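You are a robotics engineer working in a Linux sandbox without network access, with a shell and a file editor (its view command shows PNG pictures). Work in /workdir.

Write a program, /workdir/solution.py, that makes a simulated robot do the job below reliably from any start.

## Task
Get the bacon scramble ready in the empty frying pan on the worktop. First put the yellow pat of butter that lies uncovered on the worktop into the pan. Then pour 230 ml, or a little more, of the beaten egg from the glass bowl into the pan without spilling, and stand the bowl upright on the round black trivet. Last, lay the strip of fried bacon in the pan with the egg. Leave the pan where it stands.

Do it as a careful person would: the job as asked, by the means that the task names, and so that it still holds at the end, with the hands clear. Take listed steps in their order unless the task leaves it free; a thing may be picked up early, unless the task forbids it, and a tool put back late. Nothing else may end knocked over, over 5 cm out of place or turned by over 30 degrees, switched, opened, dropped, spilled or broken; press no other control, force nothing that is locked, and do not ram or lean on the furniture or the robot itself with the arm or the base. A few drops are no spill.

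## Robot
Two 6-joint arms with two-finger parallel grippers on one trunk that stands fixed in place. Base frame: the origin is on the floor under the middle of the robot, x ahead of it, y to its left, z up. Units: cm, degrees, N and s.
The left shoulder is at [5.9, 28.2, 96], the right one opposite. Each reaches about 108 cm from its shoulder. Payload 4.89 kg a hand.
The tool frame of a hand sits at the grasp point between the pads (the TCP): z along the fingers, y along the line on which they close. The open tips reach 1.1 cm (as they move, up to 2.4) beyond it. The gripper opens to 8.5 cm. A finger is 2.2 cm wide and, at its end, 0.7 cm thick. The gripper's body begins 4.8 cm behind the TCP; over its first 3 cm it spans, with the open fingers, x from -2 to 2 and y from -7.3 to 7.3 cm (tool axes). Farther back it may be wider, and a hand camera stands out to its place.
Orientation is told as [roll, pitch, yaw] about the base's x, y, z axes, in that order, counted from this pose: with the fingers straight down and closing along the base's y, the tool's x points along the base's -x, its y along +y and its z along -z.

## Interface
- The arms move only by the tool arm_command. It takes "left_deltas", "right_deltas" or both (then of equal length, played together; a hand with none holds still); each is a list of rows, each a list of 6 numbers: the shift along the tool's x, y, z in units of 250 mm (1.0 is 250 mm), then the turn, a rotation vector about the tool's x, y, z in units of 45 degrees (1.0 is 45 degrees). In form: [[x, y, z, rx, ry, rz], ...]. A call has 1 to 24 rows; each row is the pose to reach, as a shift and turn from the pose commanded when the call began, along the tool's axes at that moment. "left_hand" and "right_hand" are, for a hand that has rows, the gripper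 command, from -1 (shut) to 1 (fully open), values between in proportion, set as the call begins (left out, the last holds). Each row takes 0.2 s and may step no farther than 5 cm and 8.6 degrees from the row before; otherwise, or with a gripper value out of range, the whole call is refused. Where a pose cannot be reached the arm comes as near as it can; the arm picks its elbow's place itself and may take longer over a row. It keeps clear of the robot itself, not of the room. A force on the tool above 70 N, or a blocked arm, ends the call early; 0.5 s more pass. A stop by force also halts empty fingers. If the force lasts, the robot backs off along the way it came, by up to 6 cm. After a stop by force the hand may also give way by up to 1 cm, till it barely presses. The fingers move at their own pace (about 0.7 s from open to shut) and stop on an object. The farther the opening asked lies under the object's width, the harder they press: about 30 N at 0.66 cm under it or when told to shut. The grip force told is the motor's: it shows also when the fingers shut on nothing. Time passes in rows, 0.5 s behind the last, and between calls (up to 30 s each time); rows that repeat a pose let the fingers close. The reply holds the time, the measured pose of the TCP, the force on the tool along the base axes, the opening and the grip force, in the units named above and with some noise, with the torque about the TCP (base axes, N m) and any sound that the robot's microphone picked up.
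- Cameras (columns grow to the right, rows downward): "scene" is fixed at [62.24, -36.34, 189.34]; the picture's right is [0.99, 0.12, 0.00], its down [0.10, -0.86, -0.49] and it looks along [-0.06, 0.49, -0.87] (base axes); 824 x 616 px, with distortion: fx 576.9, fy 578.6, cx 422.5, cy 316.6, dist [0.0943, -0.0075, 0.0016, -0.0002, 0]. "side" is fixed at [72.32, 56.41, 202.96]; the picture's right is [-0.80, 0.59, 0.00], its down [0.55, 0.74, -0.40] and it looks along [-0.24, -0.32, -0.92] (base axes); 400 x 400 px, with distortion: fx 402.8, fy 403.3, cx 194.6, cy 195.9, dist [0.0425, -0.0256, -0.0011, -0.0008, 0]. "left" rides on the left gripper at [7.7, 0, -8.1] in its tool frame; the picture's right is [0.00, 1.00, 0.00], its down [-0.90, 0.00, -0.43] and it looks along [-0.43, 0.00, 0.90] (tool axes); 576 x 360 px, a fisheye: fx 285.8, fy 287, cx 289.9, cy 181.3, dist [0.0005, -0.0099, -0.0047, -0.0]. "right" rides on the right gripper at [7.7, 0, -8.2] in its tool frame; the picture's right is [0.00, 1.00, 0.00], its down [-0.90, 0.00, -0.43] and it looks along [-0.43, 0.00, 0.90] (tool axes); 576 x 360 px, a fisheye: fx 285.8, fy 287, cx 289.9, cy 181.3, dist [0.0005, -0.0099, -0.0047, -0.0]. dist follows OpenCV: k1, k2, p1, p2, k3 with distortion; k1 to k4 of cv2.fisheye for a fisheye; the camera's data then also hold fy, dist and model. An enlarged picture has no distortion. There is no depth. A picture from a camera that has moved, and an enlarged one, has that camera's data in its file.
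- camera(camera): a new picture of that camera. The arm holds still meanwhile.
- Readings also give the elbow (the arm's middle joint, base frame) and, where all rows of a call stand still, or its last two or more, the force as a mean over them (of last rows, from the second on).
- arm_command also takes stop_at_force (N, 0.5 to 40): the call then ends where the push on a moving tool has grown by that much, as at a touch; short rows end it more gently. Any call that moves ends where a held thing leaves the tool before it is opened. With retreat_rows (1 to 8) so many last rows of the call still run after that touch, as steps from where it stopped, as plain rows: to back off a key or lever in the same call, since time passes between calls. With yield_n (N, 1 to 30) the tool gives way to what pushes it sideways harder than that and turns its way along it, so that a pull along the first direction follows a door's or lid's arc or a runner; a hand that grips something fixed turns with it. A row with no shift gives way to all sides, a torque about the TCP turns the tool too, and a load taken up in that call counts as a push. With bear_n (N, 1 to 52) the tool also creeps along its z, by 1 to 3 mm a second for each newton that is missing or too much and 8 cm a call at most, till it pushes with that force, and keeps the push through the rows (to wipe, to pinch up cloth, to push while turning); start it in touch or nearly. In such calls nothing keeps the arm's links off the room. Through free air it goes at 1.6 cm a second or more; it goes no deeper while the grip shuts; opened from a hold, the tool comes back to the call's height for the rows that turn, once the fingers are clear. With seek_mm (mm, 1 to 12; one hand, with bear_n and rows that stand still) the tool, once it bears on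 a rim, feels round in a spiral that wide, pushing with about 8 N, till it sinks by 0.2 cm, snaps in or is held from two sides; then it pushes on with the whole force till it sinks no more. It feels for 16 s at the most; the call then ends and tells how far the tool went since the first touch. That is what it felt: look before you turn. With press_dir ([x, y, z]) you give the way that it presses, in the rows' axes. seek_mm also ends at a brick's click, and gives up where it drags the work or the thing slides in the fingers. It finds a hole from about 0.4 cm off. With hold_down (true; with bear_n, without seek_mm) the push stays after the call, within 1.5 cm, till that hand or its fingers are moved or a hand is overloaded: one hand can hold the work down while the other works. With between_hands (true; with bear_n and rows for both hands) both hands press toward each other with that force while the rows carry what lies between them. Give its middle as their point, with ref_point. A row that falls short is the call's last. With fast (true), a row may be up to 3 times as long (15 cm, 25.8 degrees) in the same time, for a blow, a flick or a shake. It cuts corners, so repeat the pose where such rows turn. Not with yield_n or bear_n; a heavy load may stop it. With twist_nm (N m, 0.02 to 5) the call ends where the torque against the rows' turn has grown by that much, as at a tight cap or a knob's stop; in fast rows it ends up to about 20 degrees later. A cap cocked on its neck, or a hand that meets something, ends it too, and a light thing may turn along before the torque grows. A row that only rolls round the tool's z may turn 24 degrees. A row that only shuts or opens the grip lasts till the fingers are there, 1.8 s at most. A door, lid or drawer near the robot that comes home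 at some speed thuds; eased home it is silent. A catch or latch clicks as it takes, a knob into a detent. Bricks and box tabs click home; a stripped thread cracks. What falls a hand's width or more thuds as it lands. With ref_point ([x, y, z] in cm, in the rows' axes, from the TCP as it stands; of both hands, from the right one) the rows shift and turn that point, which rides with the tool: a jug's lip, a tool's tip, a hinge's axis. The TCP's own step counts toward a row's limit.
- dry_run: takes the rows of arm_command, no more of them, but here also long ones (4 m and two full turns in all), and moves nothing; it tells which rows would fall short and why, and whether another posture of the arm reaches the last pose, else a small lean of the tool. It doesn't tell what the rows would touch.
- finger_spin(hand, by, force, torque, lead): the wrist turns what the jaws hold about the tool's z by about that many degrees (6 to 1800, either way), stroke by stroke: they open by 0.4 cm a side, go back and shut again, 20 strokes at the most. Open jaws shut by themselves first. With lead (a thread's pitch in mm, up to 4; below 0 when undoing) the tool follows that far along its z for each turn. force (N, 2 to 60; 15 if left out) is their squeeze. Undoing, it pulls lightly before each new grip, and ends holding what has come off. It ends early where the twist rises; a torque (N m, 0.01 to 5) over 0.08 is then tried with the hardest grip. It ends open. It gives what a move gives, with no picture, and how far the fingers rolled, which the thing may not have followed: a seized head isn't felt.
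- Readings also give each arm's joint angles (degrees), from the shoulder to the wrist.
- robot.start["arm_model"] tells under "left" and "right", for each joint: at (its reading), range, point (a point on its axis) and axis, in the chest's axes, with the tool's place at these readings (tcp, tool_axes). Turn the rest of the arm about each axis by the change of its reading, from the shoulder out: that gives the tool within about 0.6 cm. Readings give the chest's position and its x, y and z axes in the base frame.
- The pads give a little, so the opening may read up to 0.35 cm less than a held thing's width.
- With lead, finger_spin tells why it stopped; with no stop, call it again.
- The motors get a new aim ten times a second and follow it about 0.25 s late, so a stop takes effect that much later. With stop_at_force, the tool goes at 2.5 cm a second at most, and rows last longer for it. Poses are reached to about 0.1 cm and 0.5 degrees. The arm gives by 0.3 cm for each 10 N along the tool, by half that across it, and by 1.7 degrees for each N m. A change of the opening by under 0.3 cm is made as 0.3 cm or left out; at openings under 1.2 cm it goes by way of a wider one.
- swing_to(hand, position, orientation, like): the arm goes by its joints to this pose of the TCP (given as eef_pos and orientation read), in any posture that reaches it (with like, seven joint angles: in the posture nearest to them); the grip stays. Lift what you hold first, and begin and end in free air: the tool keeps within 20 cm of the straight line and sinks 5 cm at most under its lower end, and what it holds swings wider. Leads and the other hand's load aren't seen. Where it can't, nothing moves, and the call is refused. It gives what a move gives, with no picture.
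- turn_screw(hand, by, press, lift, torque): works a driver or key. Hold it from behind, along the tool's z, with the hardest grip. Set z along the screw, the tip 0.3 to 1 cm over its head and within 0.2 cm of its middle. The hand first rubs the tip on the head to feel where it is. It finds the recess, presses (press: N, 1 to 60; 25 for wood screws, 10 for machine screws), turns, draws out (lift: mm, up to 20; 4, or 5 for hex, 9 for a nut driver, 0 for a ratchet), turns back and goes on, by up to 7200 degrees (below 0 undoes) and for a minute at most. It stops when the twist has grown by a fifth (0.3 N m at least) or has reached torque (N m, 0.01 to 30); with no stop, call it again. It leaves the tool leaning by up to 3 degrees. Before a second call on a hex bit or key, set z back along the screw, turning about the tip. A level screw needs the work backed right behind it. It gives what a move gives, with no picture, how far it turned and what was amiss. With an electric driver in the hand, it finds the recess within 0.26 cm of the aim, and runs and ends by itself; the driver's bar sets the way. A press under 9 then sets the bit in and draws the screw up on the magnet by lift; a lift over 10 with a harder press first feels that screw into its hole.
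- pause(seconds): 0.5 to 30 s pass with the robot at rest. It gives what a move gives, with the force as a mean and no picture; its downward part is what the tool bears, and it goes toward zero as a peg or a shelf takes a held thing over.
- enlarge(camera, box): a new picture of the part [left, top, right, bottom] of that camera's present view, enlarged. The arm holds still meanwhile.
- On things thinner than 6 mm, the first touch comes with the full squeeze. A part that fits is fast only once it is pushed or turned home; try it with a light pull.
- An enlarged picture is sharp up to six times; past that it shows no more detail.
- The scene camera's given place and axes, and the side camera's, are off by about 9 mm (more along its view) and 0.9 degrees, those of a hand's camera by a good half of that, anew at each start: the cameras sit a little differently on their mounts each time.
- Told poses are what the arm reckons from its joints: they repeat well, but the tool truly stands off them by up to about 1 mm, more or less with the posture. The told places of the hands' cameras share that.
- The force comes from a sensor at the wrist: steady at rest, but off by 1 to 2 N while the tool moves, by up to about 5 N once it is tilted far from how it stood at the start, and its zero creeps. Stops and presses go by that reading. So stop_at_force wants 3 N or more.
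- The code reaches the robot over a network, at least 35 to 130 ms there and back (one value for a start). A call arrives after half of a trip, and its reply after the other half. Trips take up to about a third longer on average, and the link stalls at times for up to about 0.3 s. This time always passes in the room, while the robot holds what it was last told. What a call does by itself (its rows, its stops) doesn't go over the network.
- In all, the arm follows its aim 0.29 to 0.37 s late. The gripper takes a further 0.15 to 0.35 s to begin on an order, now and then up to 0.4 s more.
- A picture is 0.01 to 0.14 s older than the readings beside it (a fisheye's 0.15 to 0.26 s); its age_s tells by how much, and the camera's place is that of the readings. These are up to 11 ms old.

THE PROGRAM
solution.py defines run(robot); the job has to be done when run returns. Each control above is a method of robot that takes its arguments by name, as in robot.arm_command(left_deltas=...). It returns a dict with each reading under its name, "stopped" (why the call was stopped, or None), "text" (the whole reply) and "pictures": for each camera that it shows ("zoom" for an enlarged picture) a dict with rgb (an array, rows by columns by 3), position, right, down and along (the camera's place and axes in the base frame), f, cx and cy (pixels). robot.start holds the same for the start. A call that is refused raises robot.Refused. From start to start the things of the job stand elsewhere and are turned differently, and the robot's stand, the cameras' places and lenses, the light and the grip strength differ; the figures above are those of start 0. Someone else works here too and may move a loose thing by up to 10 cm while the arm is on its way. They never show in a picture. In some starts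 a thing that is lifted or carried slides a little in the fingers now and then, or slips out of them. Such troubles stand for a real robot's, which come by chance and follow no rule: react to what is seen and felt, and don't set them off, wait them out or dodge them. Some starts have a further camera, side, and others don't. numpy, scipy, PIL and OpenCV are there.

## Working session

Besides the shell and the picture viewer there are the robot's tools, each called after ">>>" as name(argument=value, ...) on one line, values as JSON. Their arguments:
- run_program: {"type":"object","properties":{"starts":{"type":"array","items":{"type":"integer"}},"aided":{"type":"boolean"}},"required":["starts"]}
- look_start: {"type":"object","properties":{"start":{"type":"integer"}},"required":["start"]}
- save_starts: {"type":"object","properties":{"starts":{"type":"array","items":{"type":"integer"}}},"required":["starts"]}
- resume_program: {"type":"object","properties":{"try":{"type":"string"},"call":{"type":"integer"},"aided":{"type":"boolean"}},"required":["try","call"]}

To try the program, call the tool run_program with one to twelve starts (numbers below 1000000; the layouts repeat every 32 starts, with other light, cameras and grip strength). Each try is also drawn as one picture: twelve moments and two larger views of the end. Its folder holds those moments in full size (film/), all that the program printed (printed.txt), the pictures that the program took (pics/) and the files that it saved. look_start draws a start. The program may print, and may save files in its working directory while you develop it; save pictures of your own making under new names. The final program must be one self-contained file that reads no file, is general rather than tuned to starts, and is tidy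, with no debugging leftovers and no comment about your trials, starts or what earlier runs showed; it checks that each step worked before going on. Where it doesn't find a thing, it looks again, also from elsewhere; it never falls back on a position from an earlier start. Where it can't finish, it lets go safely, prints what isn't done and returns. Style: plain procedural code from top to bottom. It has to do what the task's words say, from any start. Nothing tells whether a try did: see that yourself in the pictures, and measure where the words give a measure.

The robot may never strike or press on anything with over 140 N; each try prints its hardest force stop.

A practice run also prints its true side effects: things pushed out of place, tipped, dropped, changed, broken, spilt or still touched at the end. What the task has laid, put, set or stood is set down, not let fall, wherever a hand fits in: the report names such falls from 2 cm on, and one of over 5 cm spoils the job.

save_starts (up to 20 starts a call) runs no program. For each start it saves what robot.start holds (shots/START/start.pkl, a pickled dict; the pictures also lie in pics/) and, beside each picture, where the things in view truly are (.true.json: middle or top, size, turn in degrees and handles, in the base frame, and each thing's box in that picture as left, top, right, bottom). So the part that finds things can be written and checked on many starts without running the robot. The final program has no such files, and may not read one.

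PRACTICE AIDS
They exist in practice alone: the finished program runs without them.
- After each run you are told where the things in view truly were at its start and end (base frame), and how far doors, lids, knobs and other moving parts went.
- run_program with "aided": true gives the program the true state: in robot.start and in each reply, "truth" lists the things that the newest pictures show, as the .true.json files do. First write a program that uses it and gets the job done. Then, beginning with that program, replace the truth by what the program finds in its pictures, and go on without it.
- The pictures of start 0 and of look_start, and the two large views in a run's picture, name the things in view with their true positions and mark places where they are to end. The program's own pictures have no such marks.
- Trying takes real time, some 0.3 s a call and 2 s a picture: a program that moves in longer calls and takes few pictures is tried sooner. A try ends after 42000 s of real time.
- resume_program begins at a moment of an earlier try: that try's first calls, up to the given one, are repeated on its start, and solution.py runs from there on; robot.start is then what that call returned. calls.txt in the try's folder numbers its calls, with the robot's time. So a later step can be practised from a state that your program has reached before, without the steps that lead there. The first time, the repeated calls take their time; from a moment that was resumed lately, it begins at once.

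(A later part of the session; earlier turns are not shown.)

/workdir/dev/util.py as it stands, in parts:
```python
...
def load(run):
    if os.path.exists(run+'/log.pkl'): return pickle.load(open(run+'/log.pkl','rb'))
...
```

View /workdir/dev/m0.jpg

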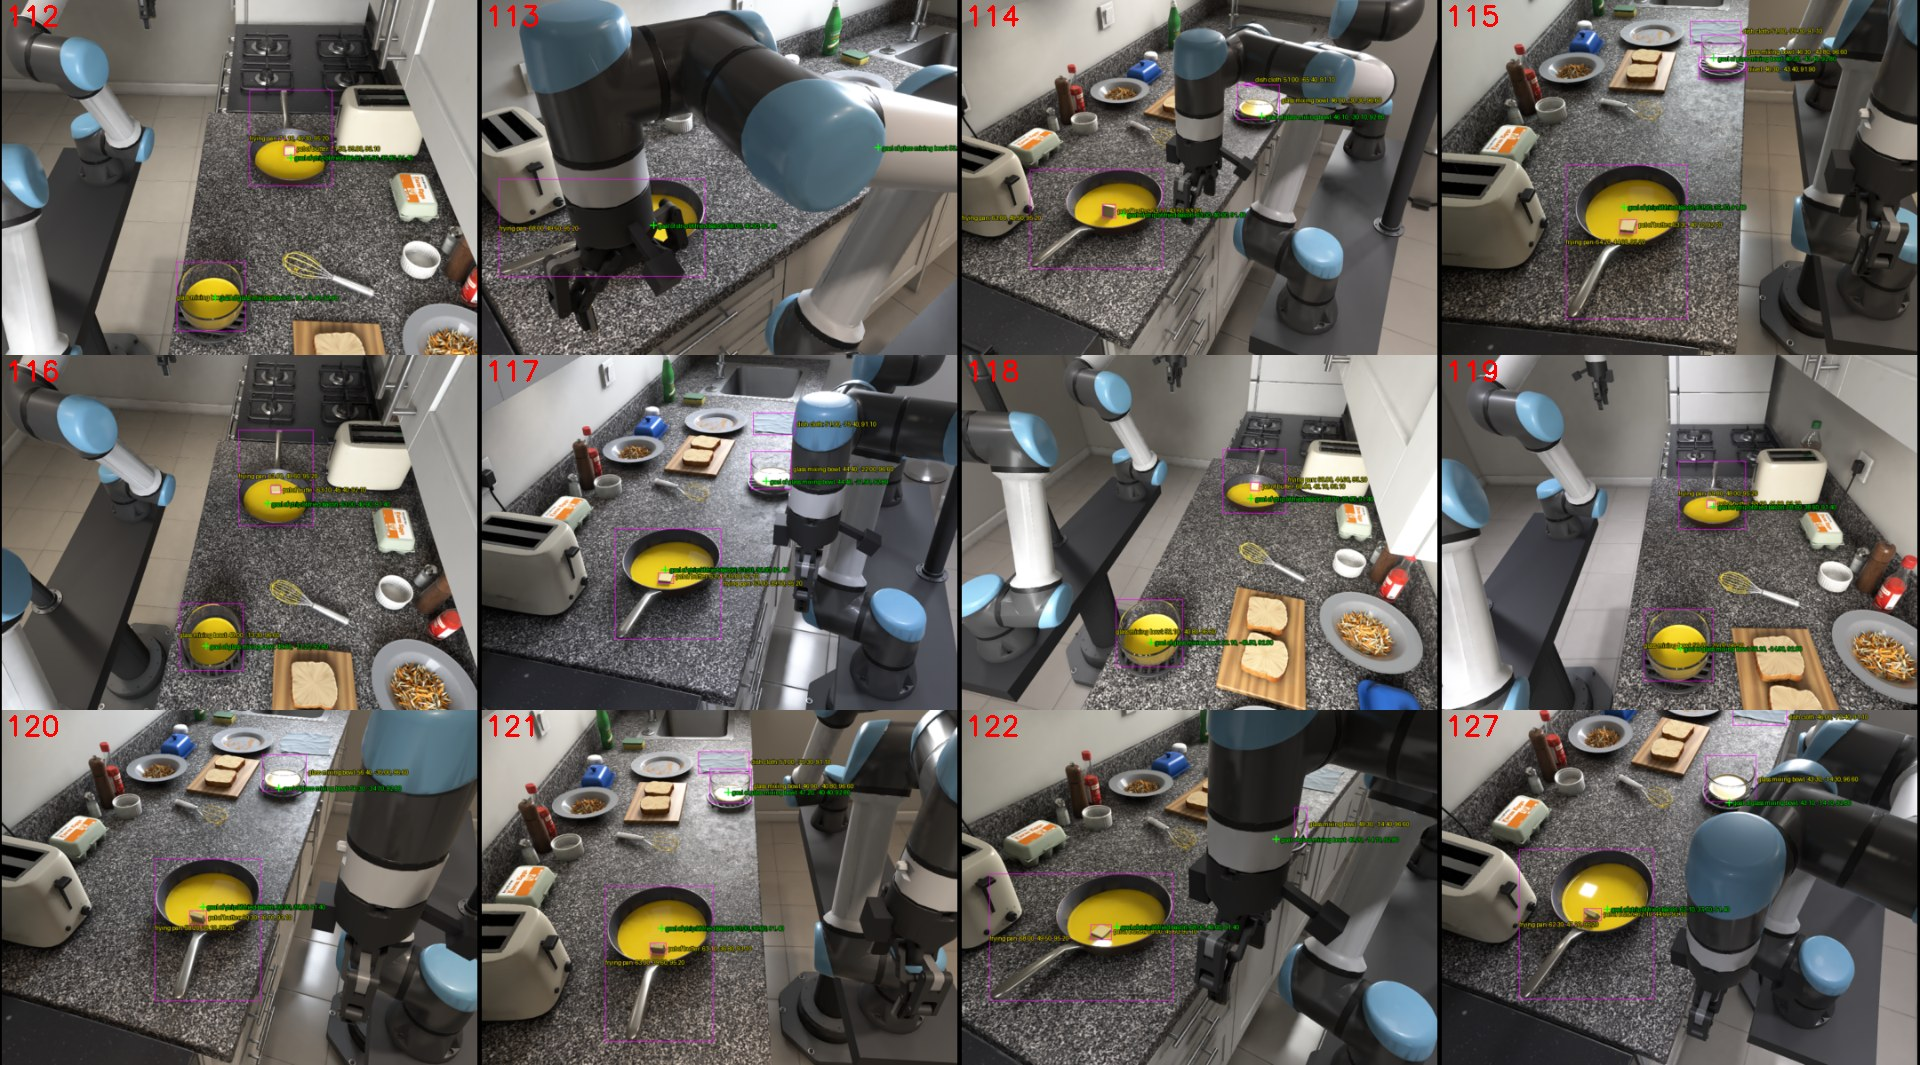

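```bash
cd /workdir; python3 - <<'EOF'
import json,glob,numpy as np
for s in (113,114,115,121,127):
    out=[]
    for f in sorted(glob.glob(f'runs/039_start{s}/pics/*.json')):
        if '000_' in f or 'true' in f: continue
        j=json.load(open(f)); p=j['position']
        out.append("%s%s(%d,%d,%d)"%(f.split('/')[-1][:3].lstrip('0'),f.split('_')[-1][0],*np.round(p)))
    print(s,' '.join(out[4:])); print()
EOF
```

```text
113 25l(76,16,115) 31l(54,-30,119) 35l(48,14,115) 39l(68,41,121) 43l(58,5,115) 48l(50,4,105) 90l(60,45,108) 99l(68,40,121) 103l(68,45,115) 108l(74,17,115) 111l(77,23,115) 114l(77,11,115) 118l(67,17,115) 124l(68,40,121) 128l(64,22,110) 130l(64,22,110) 135l(64,22,104) 138l(64,22,105) 141l(64,22,105) 145l(64,22,111) 148l(56,50,111) 150l(56,50,111) 157l(59,42,116) 160l(56,51,111) 164l(64,22,111) 167l(64,22,106) 170l(64,22,106) 173l(64,22,106) 183l(74,17,115) 186l(77,23,115) 189l(77,11,115) 192l(67,17,115) 198l(54,-30,119) 203l(74,17,115) 206l(74,17,115) 209l(77,23,115) 212l(77,11,115) 215l(67,17,115) 221l(64,22,110) 225l(64,22,104) 229l(64,22,112) 232l(54,-2,112) 235l(44,-25,112) 237l(44,-25,112) 240l(44,-25,108) 248l(54,-30,115) 251l(68,40,121) 255l(48,14,115) 259l(48,6,105) 322l(60,36,108) 326l(60,36,103) 333l(60,41,113)

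114 25l(73,16,115) 31l(49,-32,119) 35l(41,15,115) 39l(66,39,121) 42l(61,43,123) 46l(52,5,115) 51l(45,4,106) 96l(55,45,108) 105l(63,40,121) 108l(63,45,115) 113l(73,15,115) 116l(76,21,115) 120l(76,9,115) 123l(66,15,115) 128l(63,40,121) 133l(63,20,110) 135l(63,20,110) 139l(63,20,104) 143l(63,20,105) 146l(62,23,105) 149l(62,23,111) 153l(51,50,111) 155l(51,50,111) 161l(54,41,116) 165l(51,51,111) 168l(62,23,111) 171l(62,23,105) 174l(63,20,105) 178l(63,20,105) 187l(73,15,115) 190l(76,21,115) 193l(76,9,115) 197l(66,15,115) 202l(46,-30,119) 207l(73,15,115) 210l(73,15,115) 213l(76,21,115) 216l(76,9,115) 220l(66,15,115) 225l(63,20,110) 230l(63,20,104) 233l(63,20,112) 236l(50,-3,112) 239l(36,-26,112) 242l(36,-26,112) 245l(36,-25,107) 252l(46,-30,115) 257l(63,40,121) 260l(42,15,115) 264l(40,7,106) 321l(55,36,108) 325l(55,36,103) 331l(55,41,113)

115 25l(68,7,115) 32r(52,-35,122) 36r(56,-16,120) 41r(56,0,120) 45r(48,15,120) 49r(47,-43,119) 53r(48,10,115) 61l(64,36,121) 65l(53,-5,115) 69l(45,-6,106) 114l(56,40,110) 124l(63,35,121) 127l(63,40,115) 132l(68,8,115) 135l(71,14,115) 138l(71,2,115) 141l(61,8,115) 146l(63,35,121) 150l(58,13,110) 153l(58,13,110) 157l(58,13,104) 160l(58,13,105) 164l(57,17,105) 167l(58,13,107) 170l(58,13,107) 179l(68,8,115) 183l(71,14,115) 186l(71,2,115) 189l(61,8,115) 194l(64,35,121) 198l(58,13,110) 200l(58,13,110) 204l(58,13,104) 208l(58,13,105) 211l(57,17,105) 214l(57,17,111) 217l(52,46,111) 219l(52,46,111) 225l(56,33,115) 229l(51,46,111) 232l(57,17,112) 235l(57,17,106) 238l(58,13,106) 241l(58,13,106) 250l(68,8,115) 253l(72,13,115) 257l(71,1,115) 260l(61,7,115) 267r(46,-43,119) 270r(68,7,115) 273r(68,7,115) 280l(72,13,115) 283l(71,1,115) 286l(61,7,115) 291l(58,12,110) 296l(58,12,104) 299l(58,12,112) 302l(47,-13,113) 305l(36,-39,112) 307l(36,-39,112) 310l(36,-39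,108) 322r(46,-44,115) 328l(63,35,121) 331l(48,9,115) 335l(41,8,106) 403l(56,33,108) 407l(56,33,103) 413l(56,38,113)

121 25l(74,7,115) 31l(47,-36,119) 34l(46,-38,121) 38l(40,-9,115) 42l(63,32,121) 46l(53,-5,115) 51l(46,-5,106) 96l(55,35,108) 105l(63,30,121) 109l(63,35,115) 114l(73,7,115) 117l(77,13,115) 120l(77,1,115) 124l(66,7,115) 130l(63,30,121) 134l(63,12,110) 136l(63,12,110) 141l(63,12,104) 144l(63,12,105) 147l(63,14,105) 151l(63,14,111) 154l(51,41,111) 156l(51,41,111) 162l(55,29,116) 166l(51,41,111) 169l(63,14,111) 172l(63,14,105) 175l(63,12,105) 179l(63,12,105) 188l(73,7,115) 191l(77,13,115) 194l(77,1,115) 198l(66,7,115) 204r(52,-35,122) 207r(56,-16,120) 212r(56,0,120) 215r(48,15,120) 218r(47,-40,119) 222r(73,7,115) 225r(73,7,115) 232l(77,13,115) 235l(77,1,115) 238l(66,7,115) 244l(63,12,110) 248l(63,12,104) 251l(63,12,112) 254l(50,-12,112) 258l(37,-36,112) 260l(37,-36,112) 263l(37,-36,107) 274r(47,-40,115) 281l(63,30,121) 284l(40,-9,115) 288l(38,-17,106) 356l(55,30,108) 360l(55,30,103) 366l(55,35,113)

127 25l(71,13,115) 30l(45,-20,119) 33l(42,-12,121) 37l(47,8,115) 41l(62,38,121) 45l(48,0,115) 49l(40,-1,106) 99l(55,43,108) 108l(62,38,121) 111l(62,43,115) 116l(72,13,115) 119l(75,19,115) 123l(75,7,115) 126l(65,13,115) 131l(62,38,121) 136l(62,18,110) 138l(62,18,110) 142l(62,18,104) 146l(62,18,105) 149l(61,21,105) 152l(61,21,111) 156l(50,48,111) 158l(50,48,111) 164l(55,36,116) 168l(50,48,111) 171l(61,21,111) 174l(61,21,105) 177l(62,18,105) 181l(62,18,105) 190l(72,13,115) 193l(76,19,115) 196l(76,7,115) 200l(65,13,115) 204l(43,-14,119) 209l(72,13,115) 212l(72,13,115) 215l(76,19,115) 218l(76,7,115) 222l(65,13,115) 227l(62,18,110) 232l(62,18,104) 235l(62,18,112) 238l(48,4,112) 241l(33,-9,112) 243l(33,-9,112) 247l(33,-9,107) 254l(43,-14,115) 258l(62,38,121) 261l(47,8,115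) 265l(40,5,106) 327l(54,37,108) 331l(55,37,103) 338l(55,42,113)
```

```bash
cd /workdir; python3 - <<'EOF'
import cv2,glob,numpy as np
def g(s,n):
    im=cv2.imread(f'runs/039_start{s}/pics/{n:03d}_left.png'); cv2.putText(im,f'{s}/{n}',(5,22),0,0.7,(0,0,255),2); return im
top=np.hstack([g(115,n) for n in (157,160,164)]); mid=np.hstack([g(115,n) for n in (204,208,211)])
low=[]
for d in sorted(glob.glob('runs/039_start*')):
    f=sorted(glob.glob(d+'/pics/*_left.png'))[-2]
    im=cv2.resize(cv2.imread(f)[90:330,144:432],(288,240)); cv2.putText(im,d[-3:],(5,22),0,0.7,(0,0,255),2); low.append(im)
cv2.imwrite('dev/m0.jpg',np.vstack([top,mid,np.hstack(low[:6]),np.hstack(low[6:])]),[1,88])
EOF
cmp solution.py dev/main.py && echo same; grep -n -i "open(\|pickle\|truth\|trial\|start [0-9]\|practice\|debug" solution.py; python3 -m pyflakes solution.py 2>/dev/null; wc -l solution.py
```

```text
same
1149 solution.py
```

View /workdir/dev/m0.jpg

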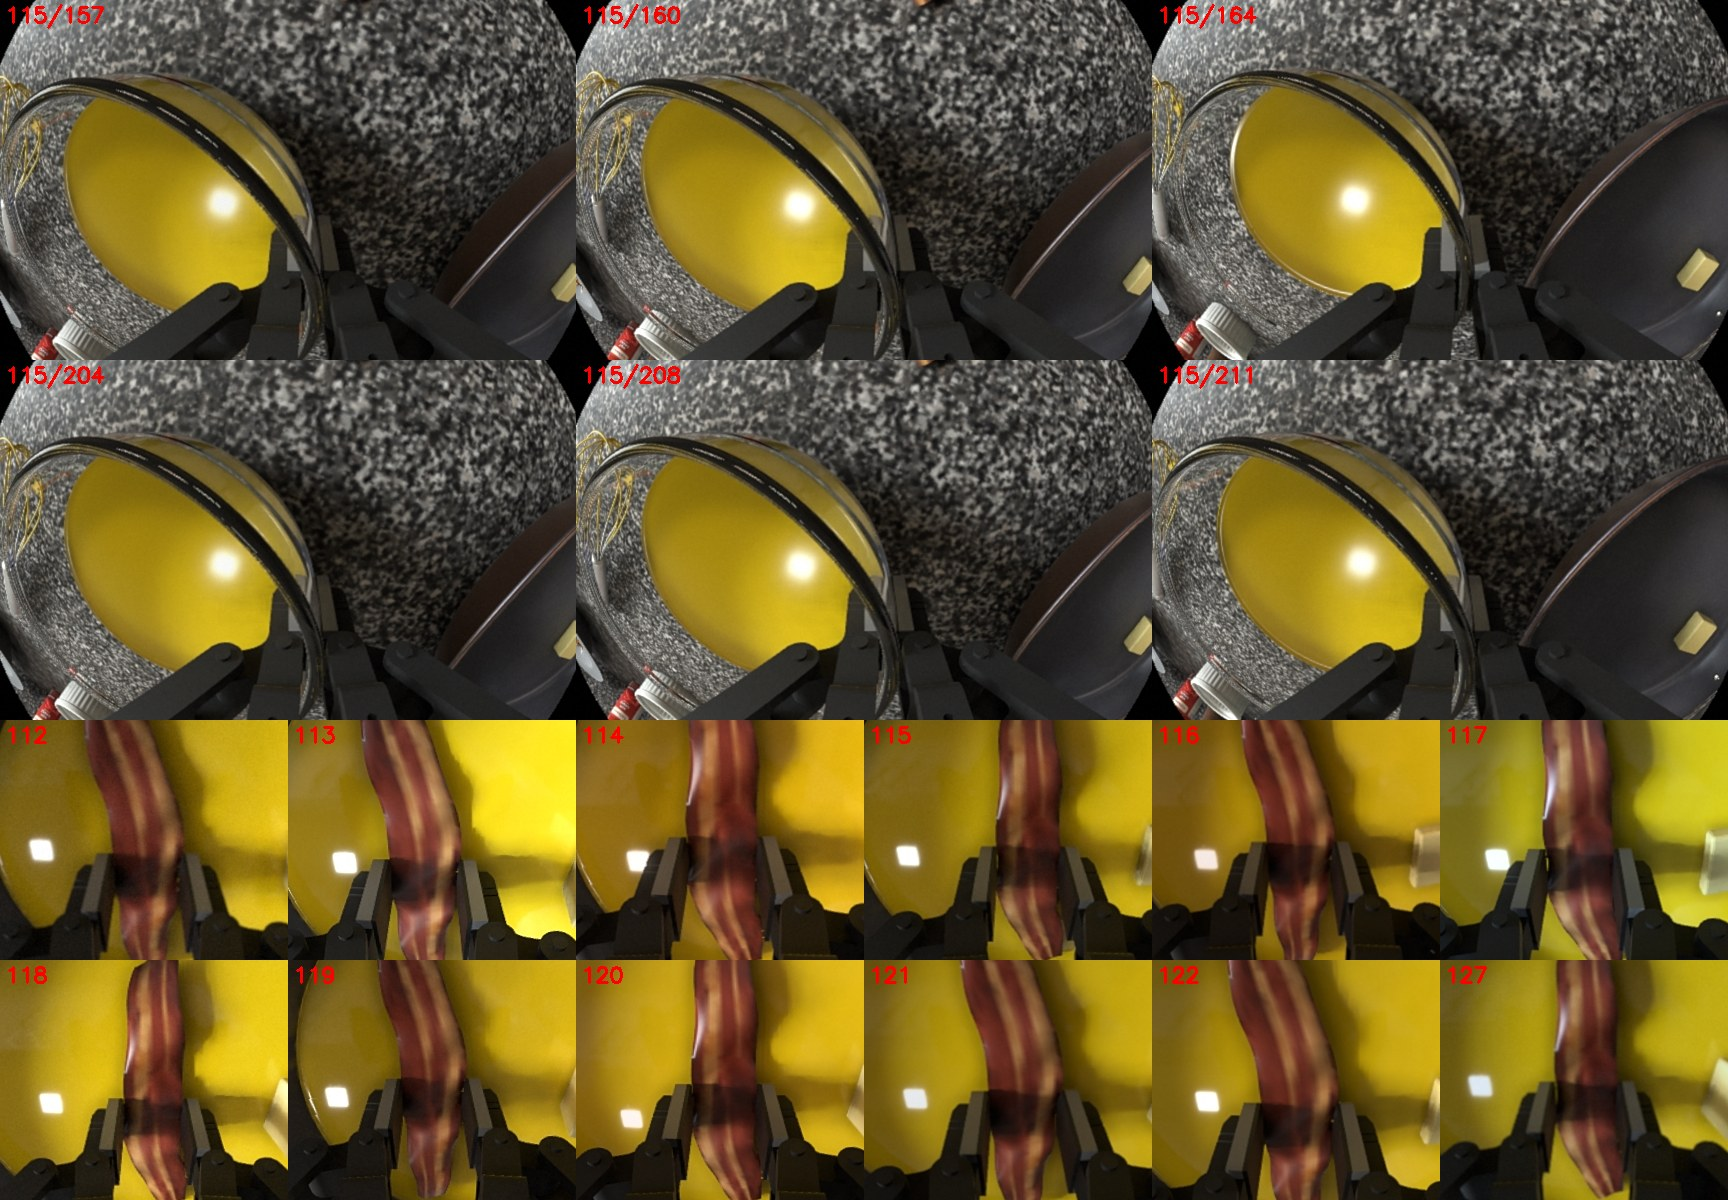

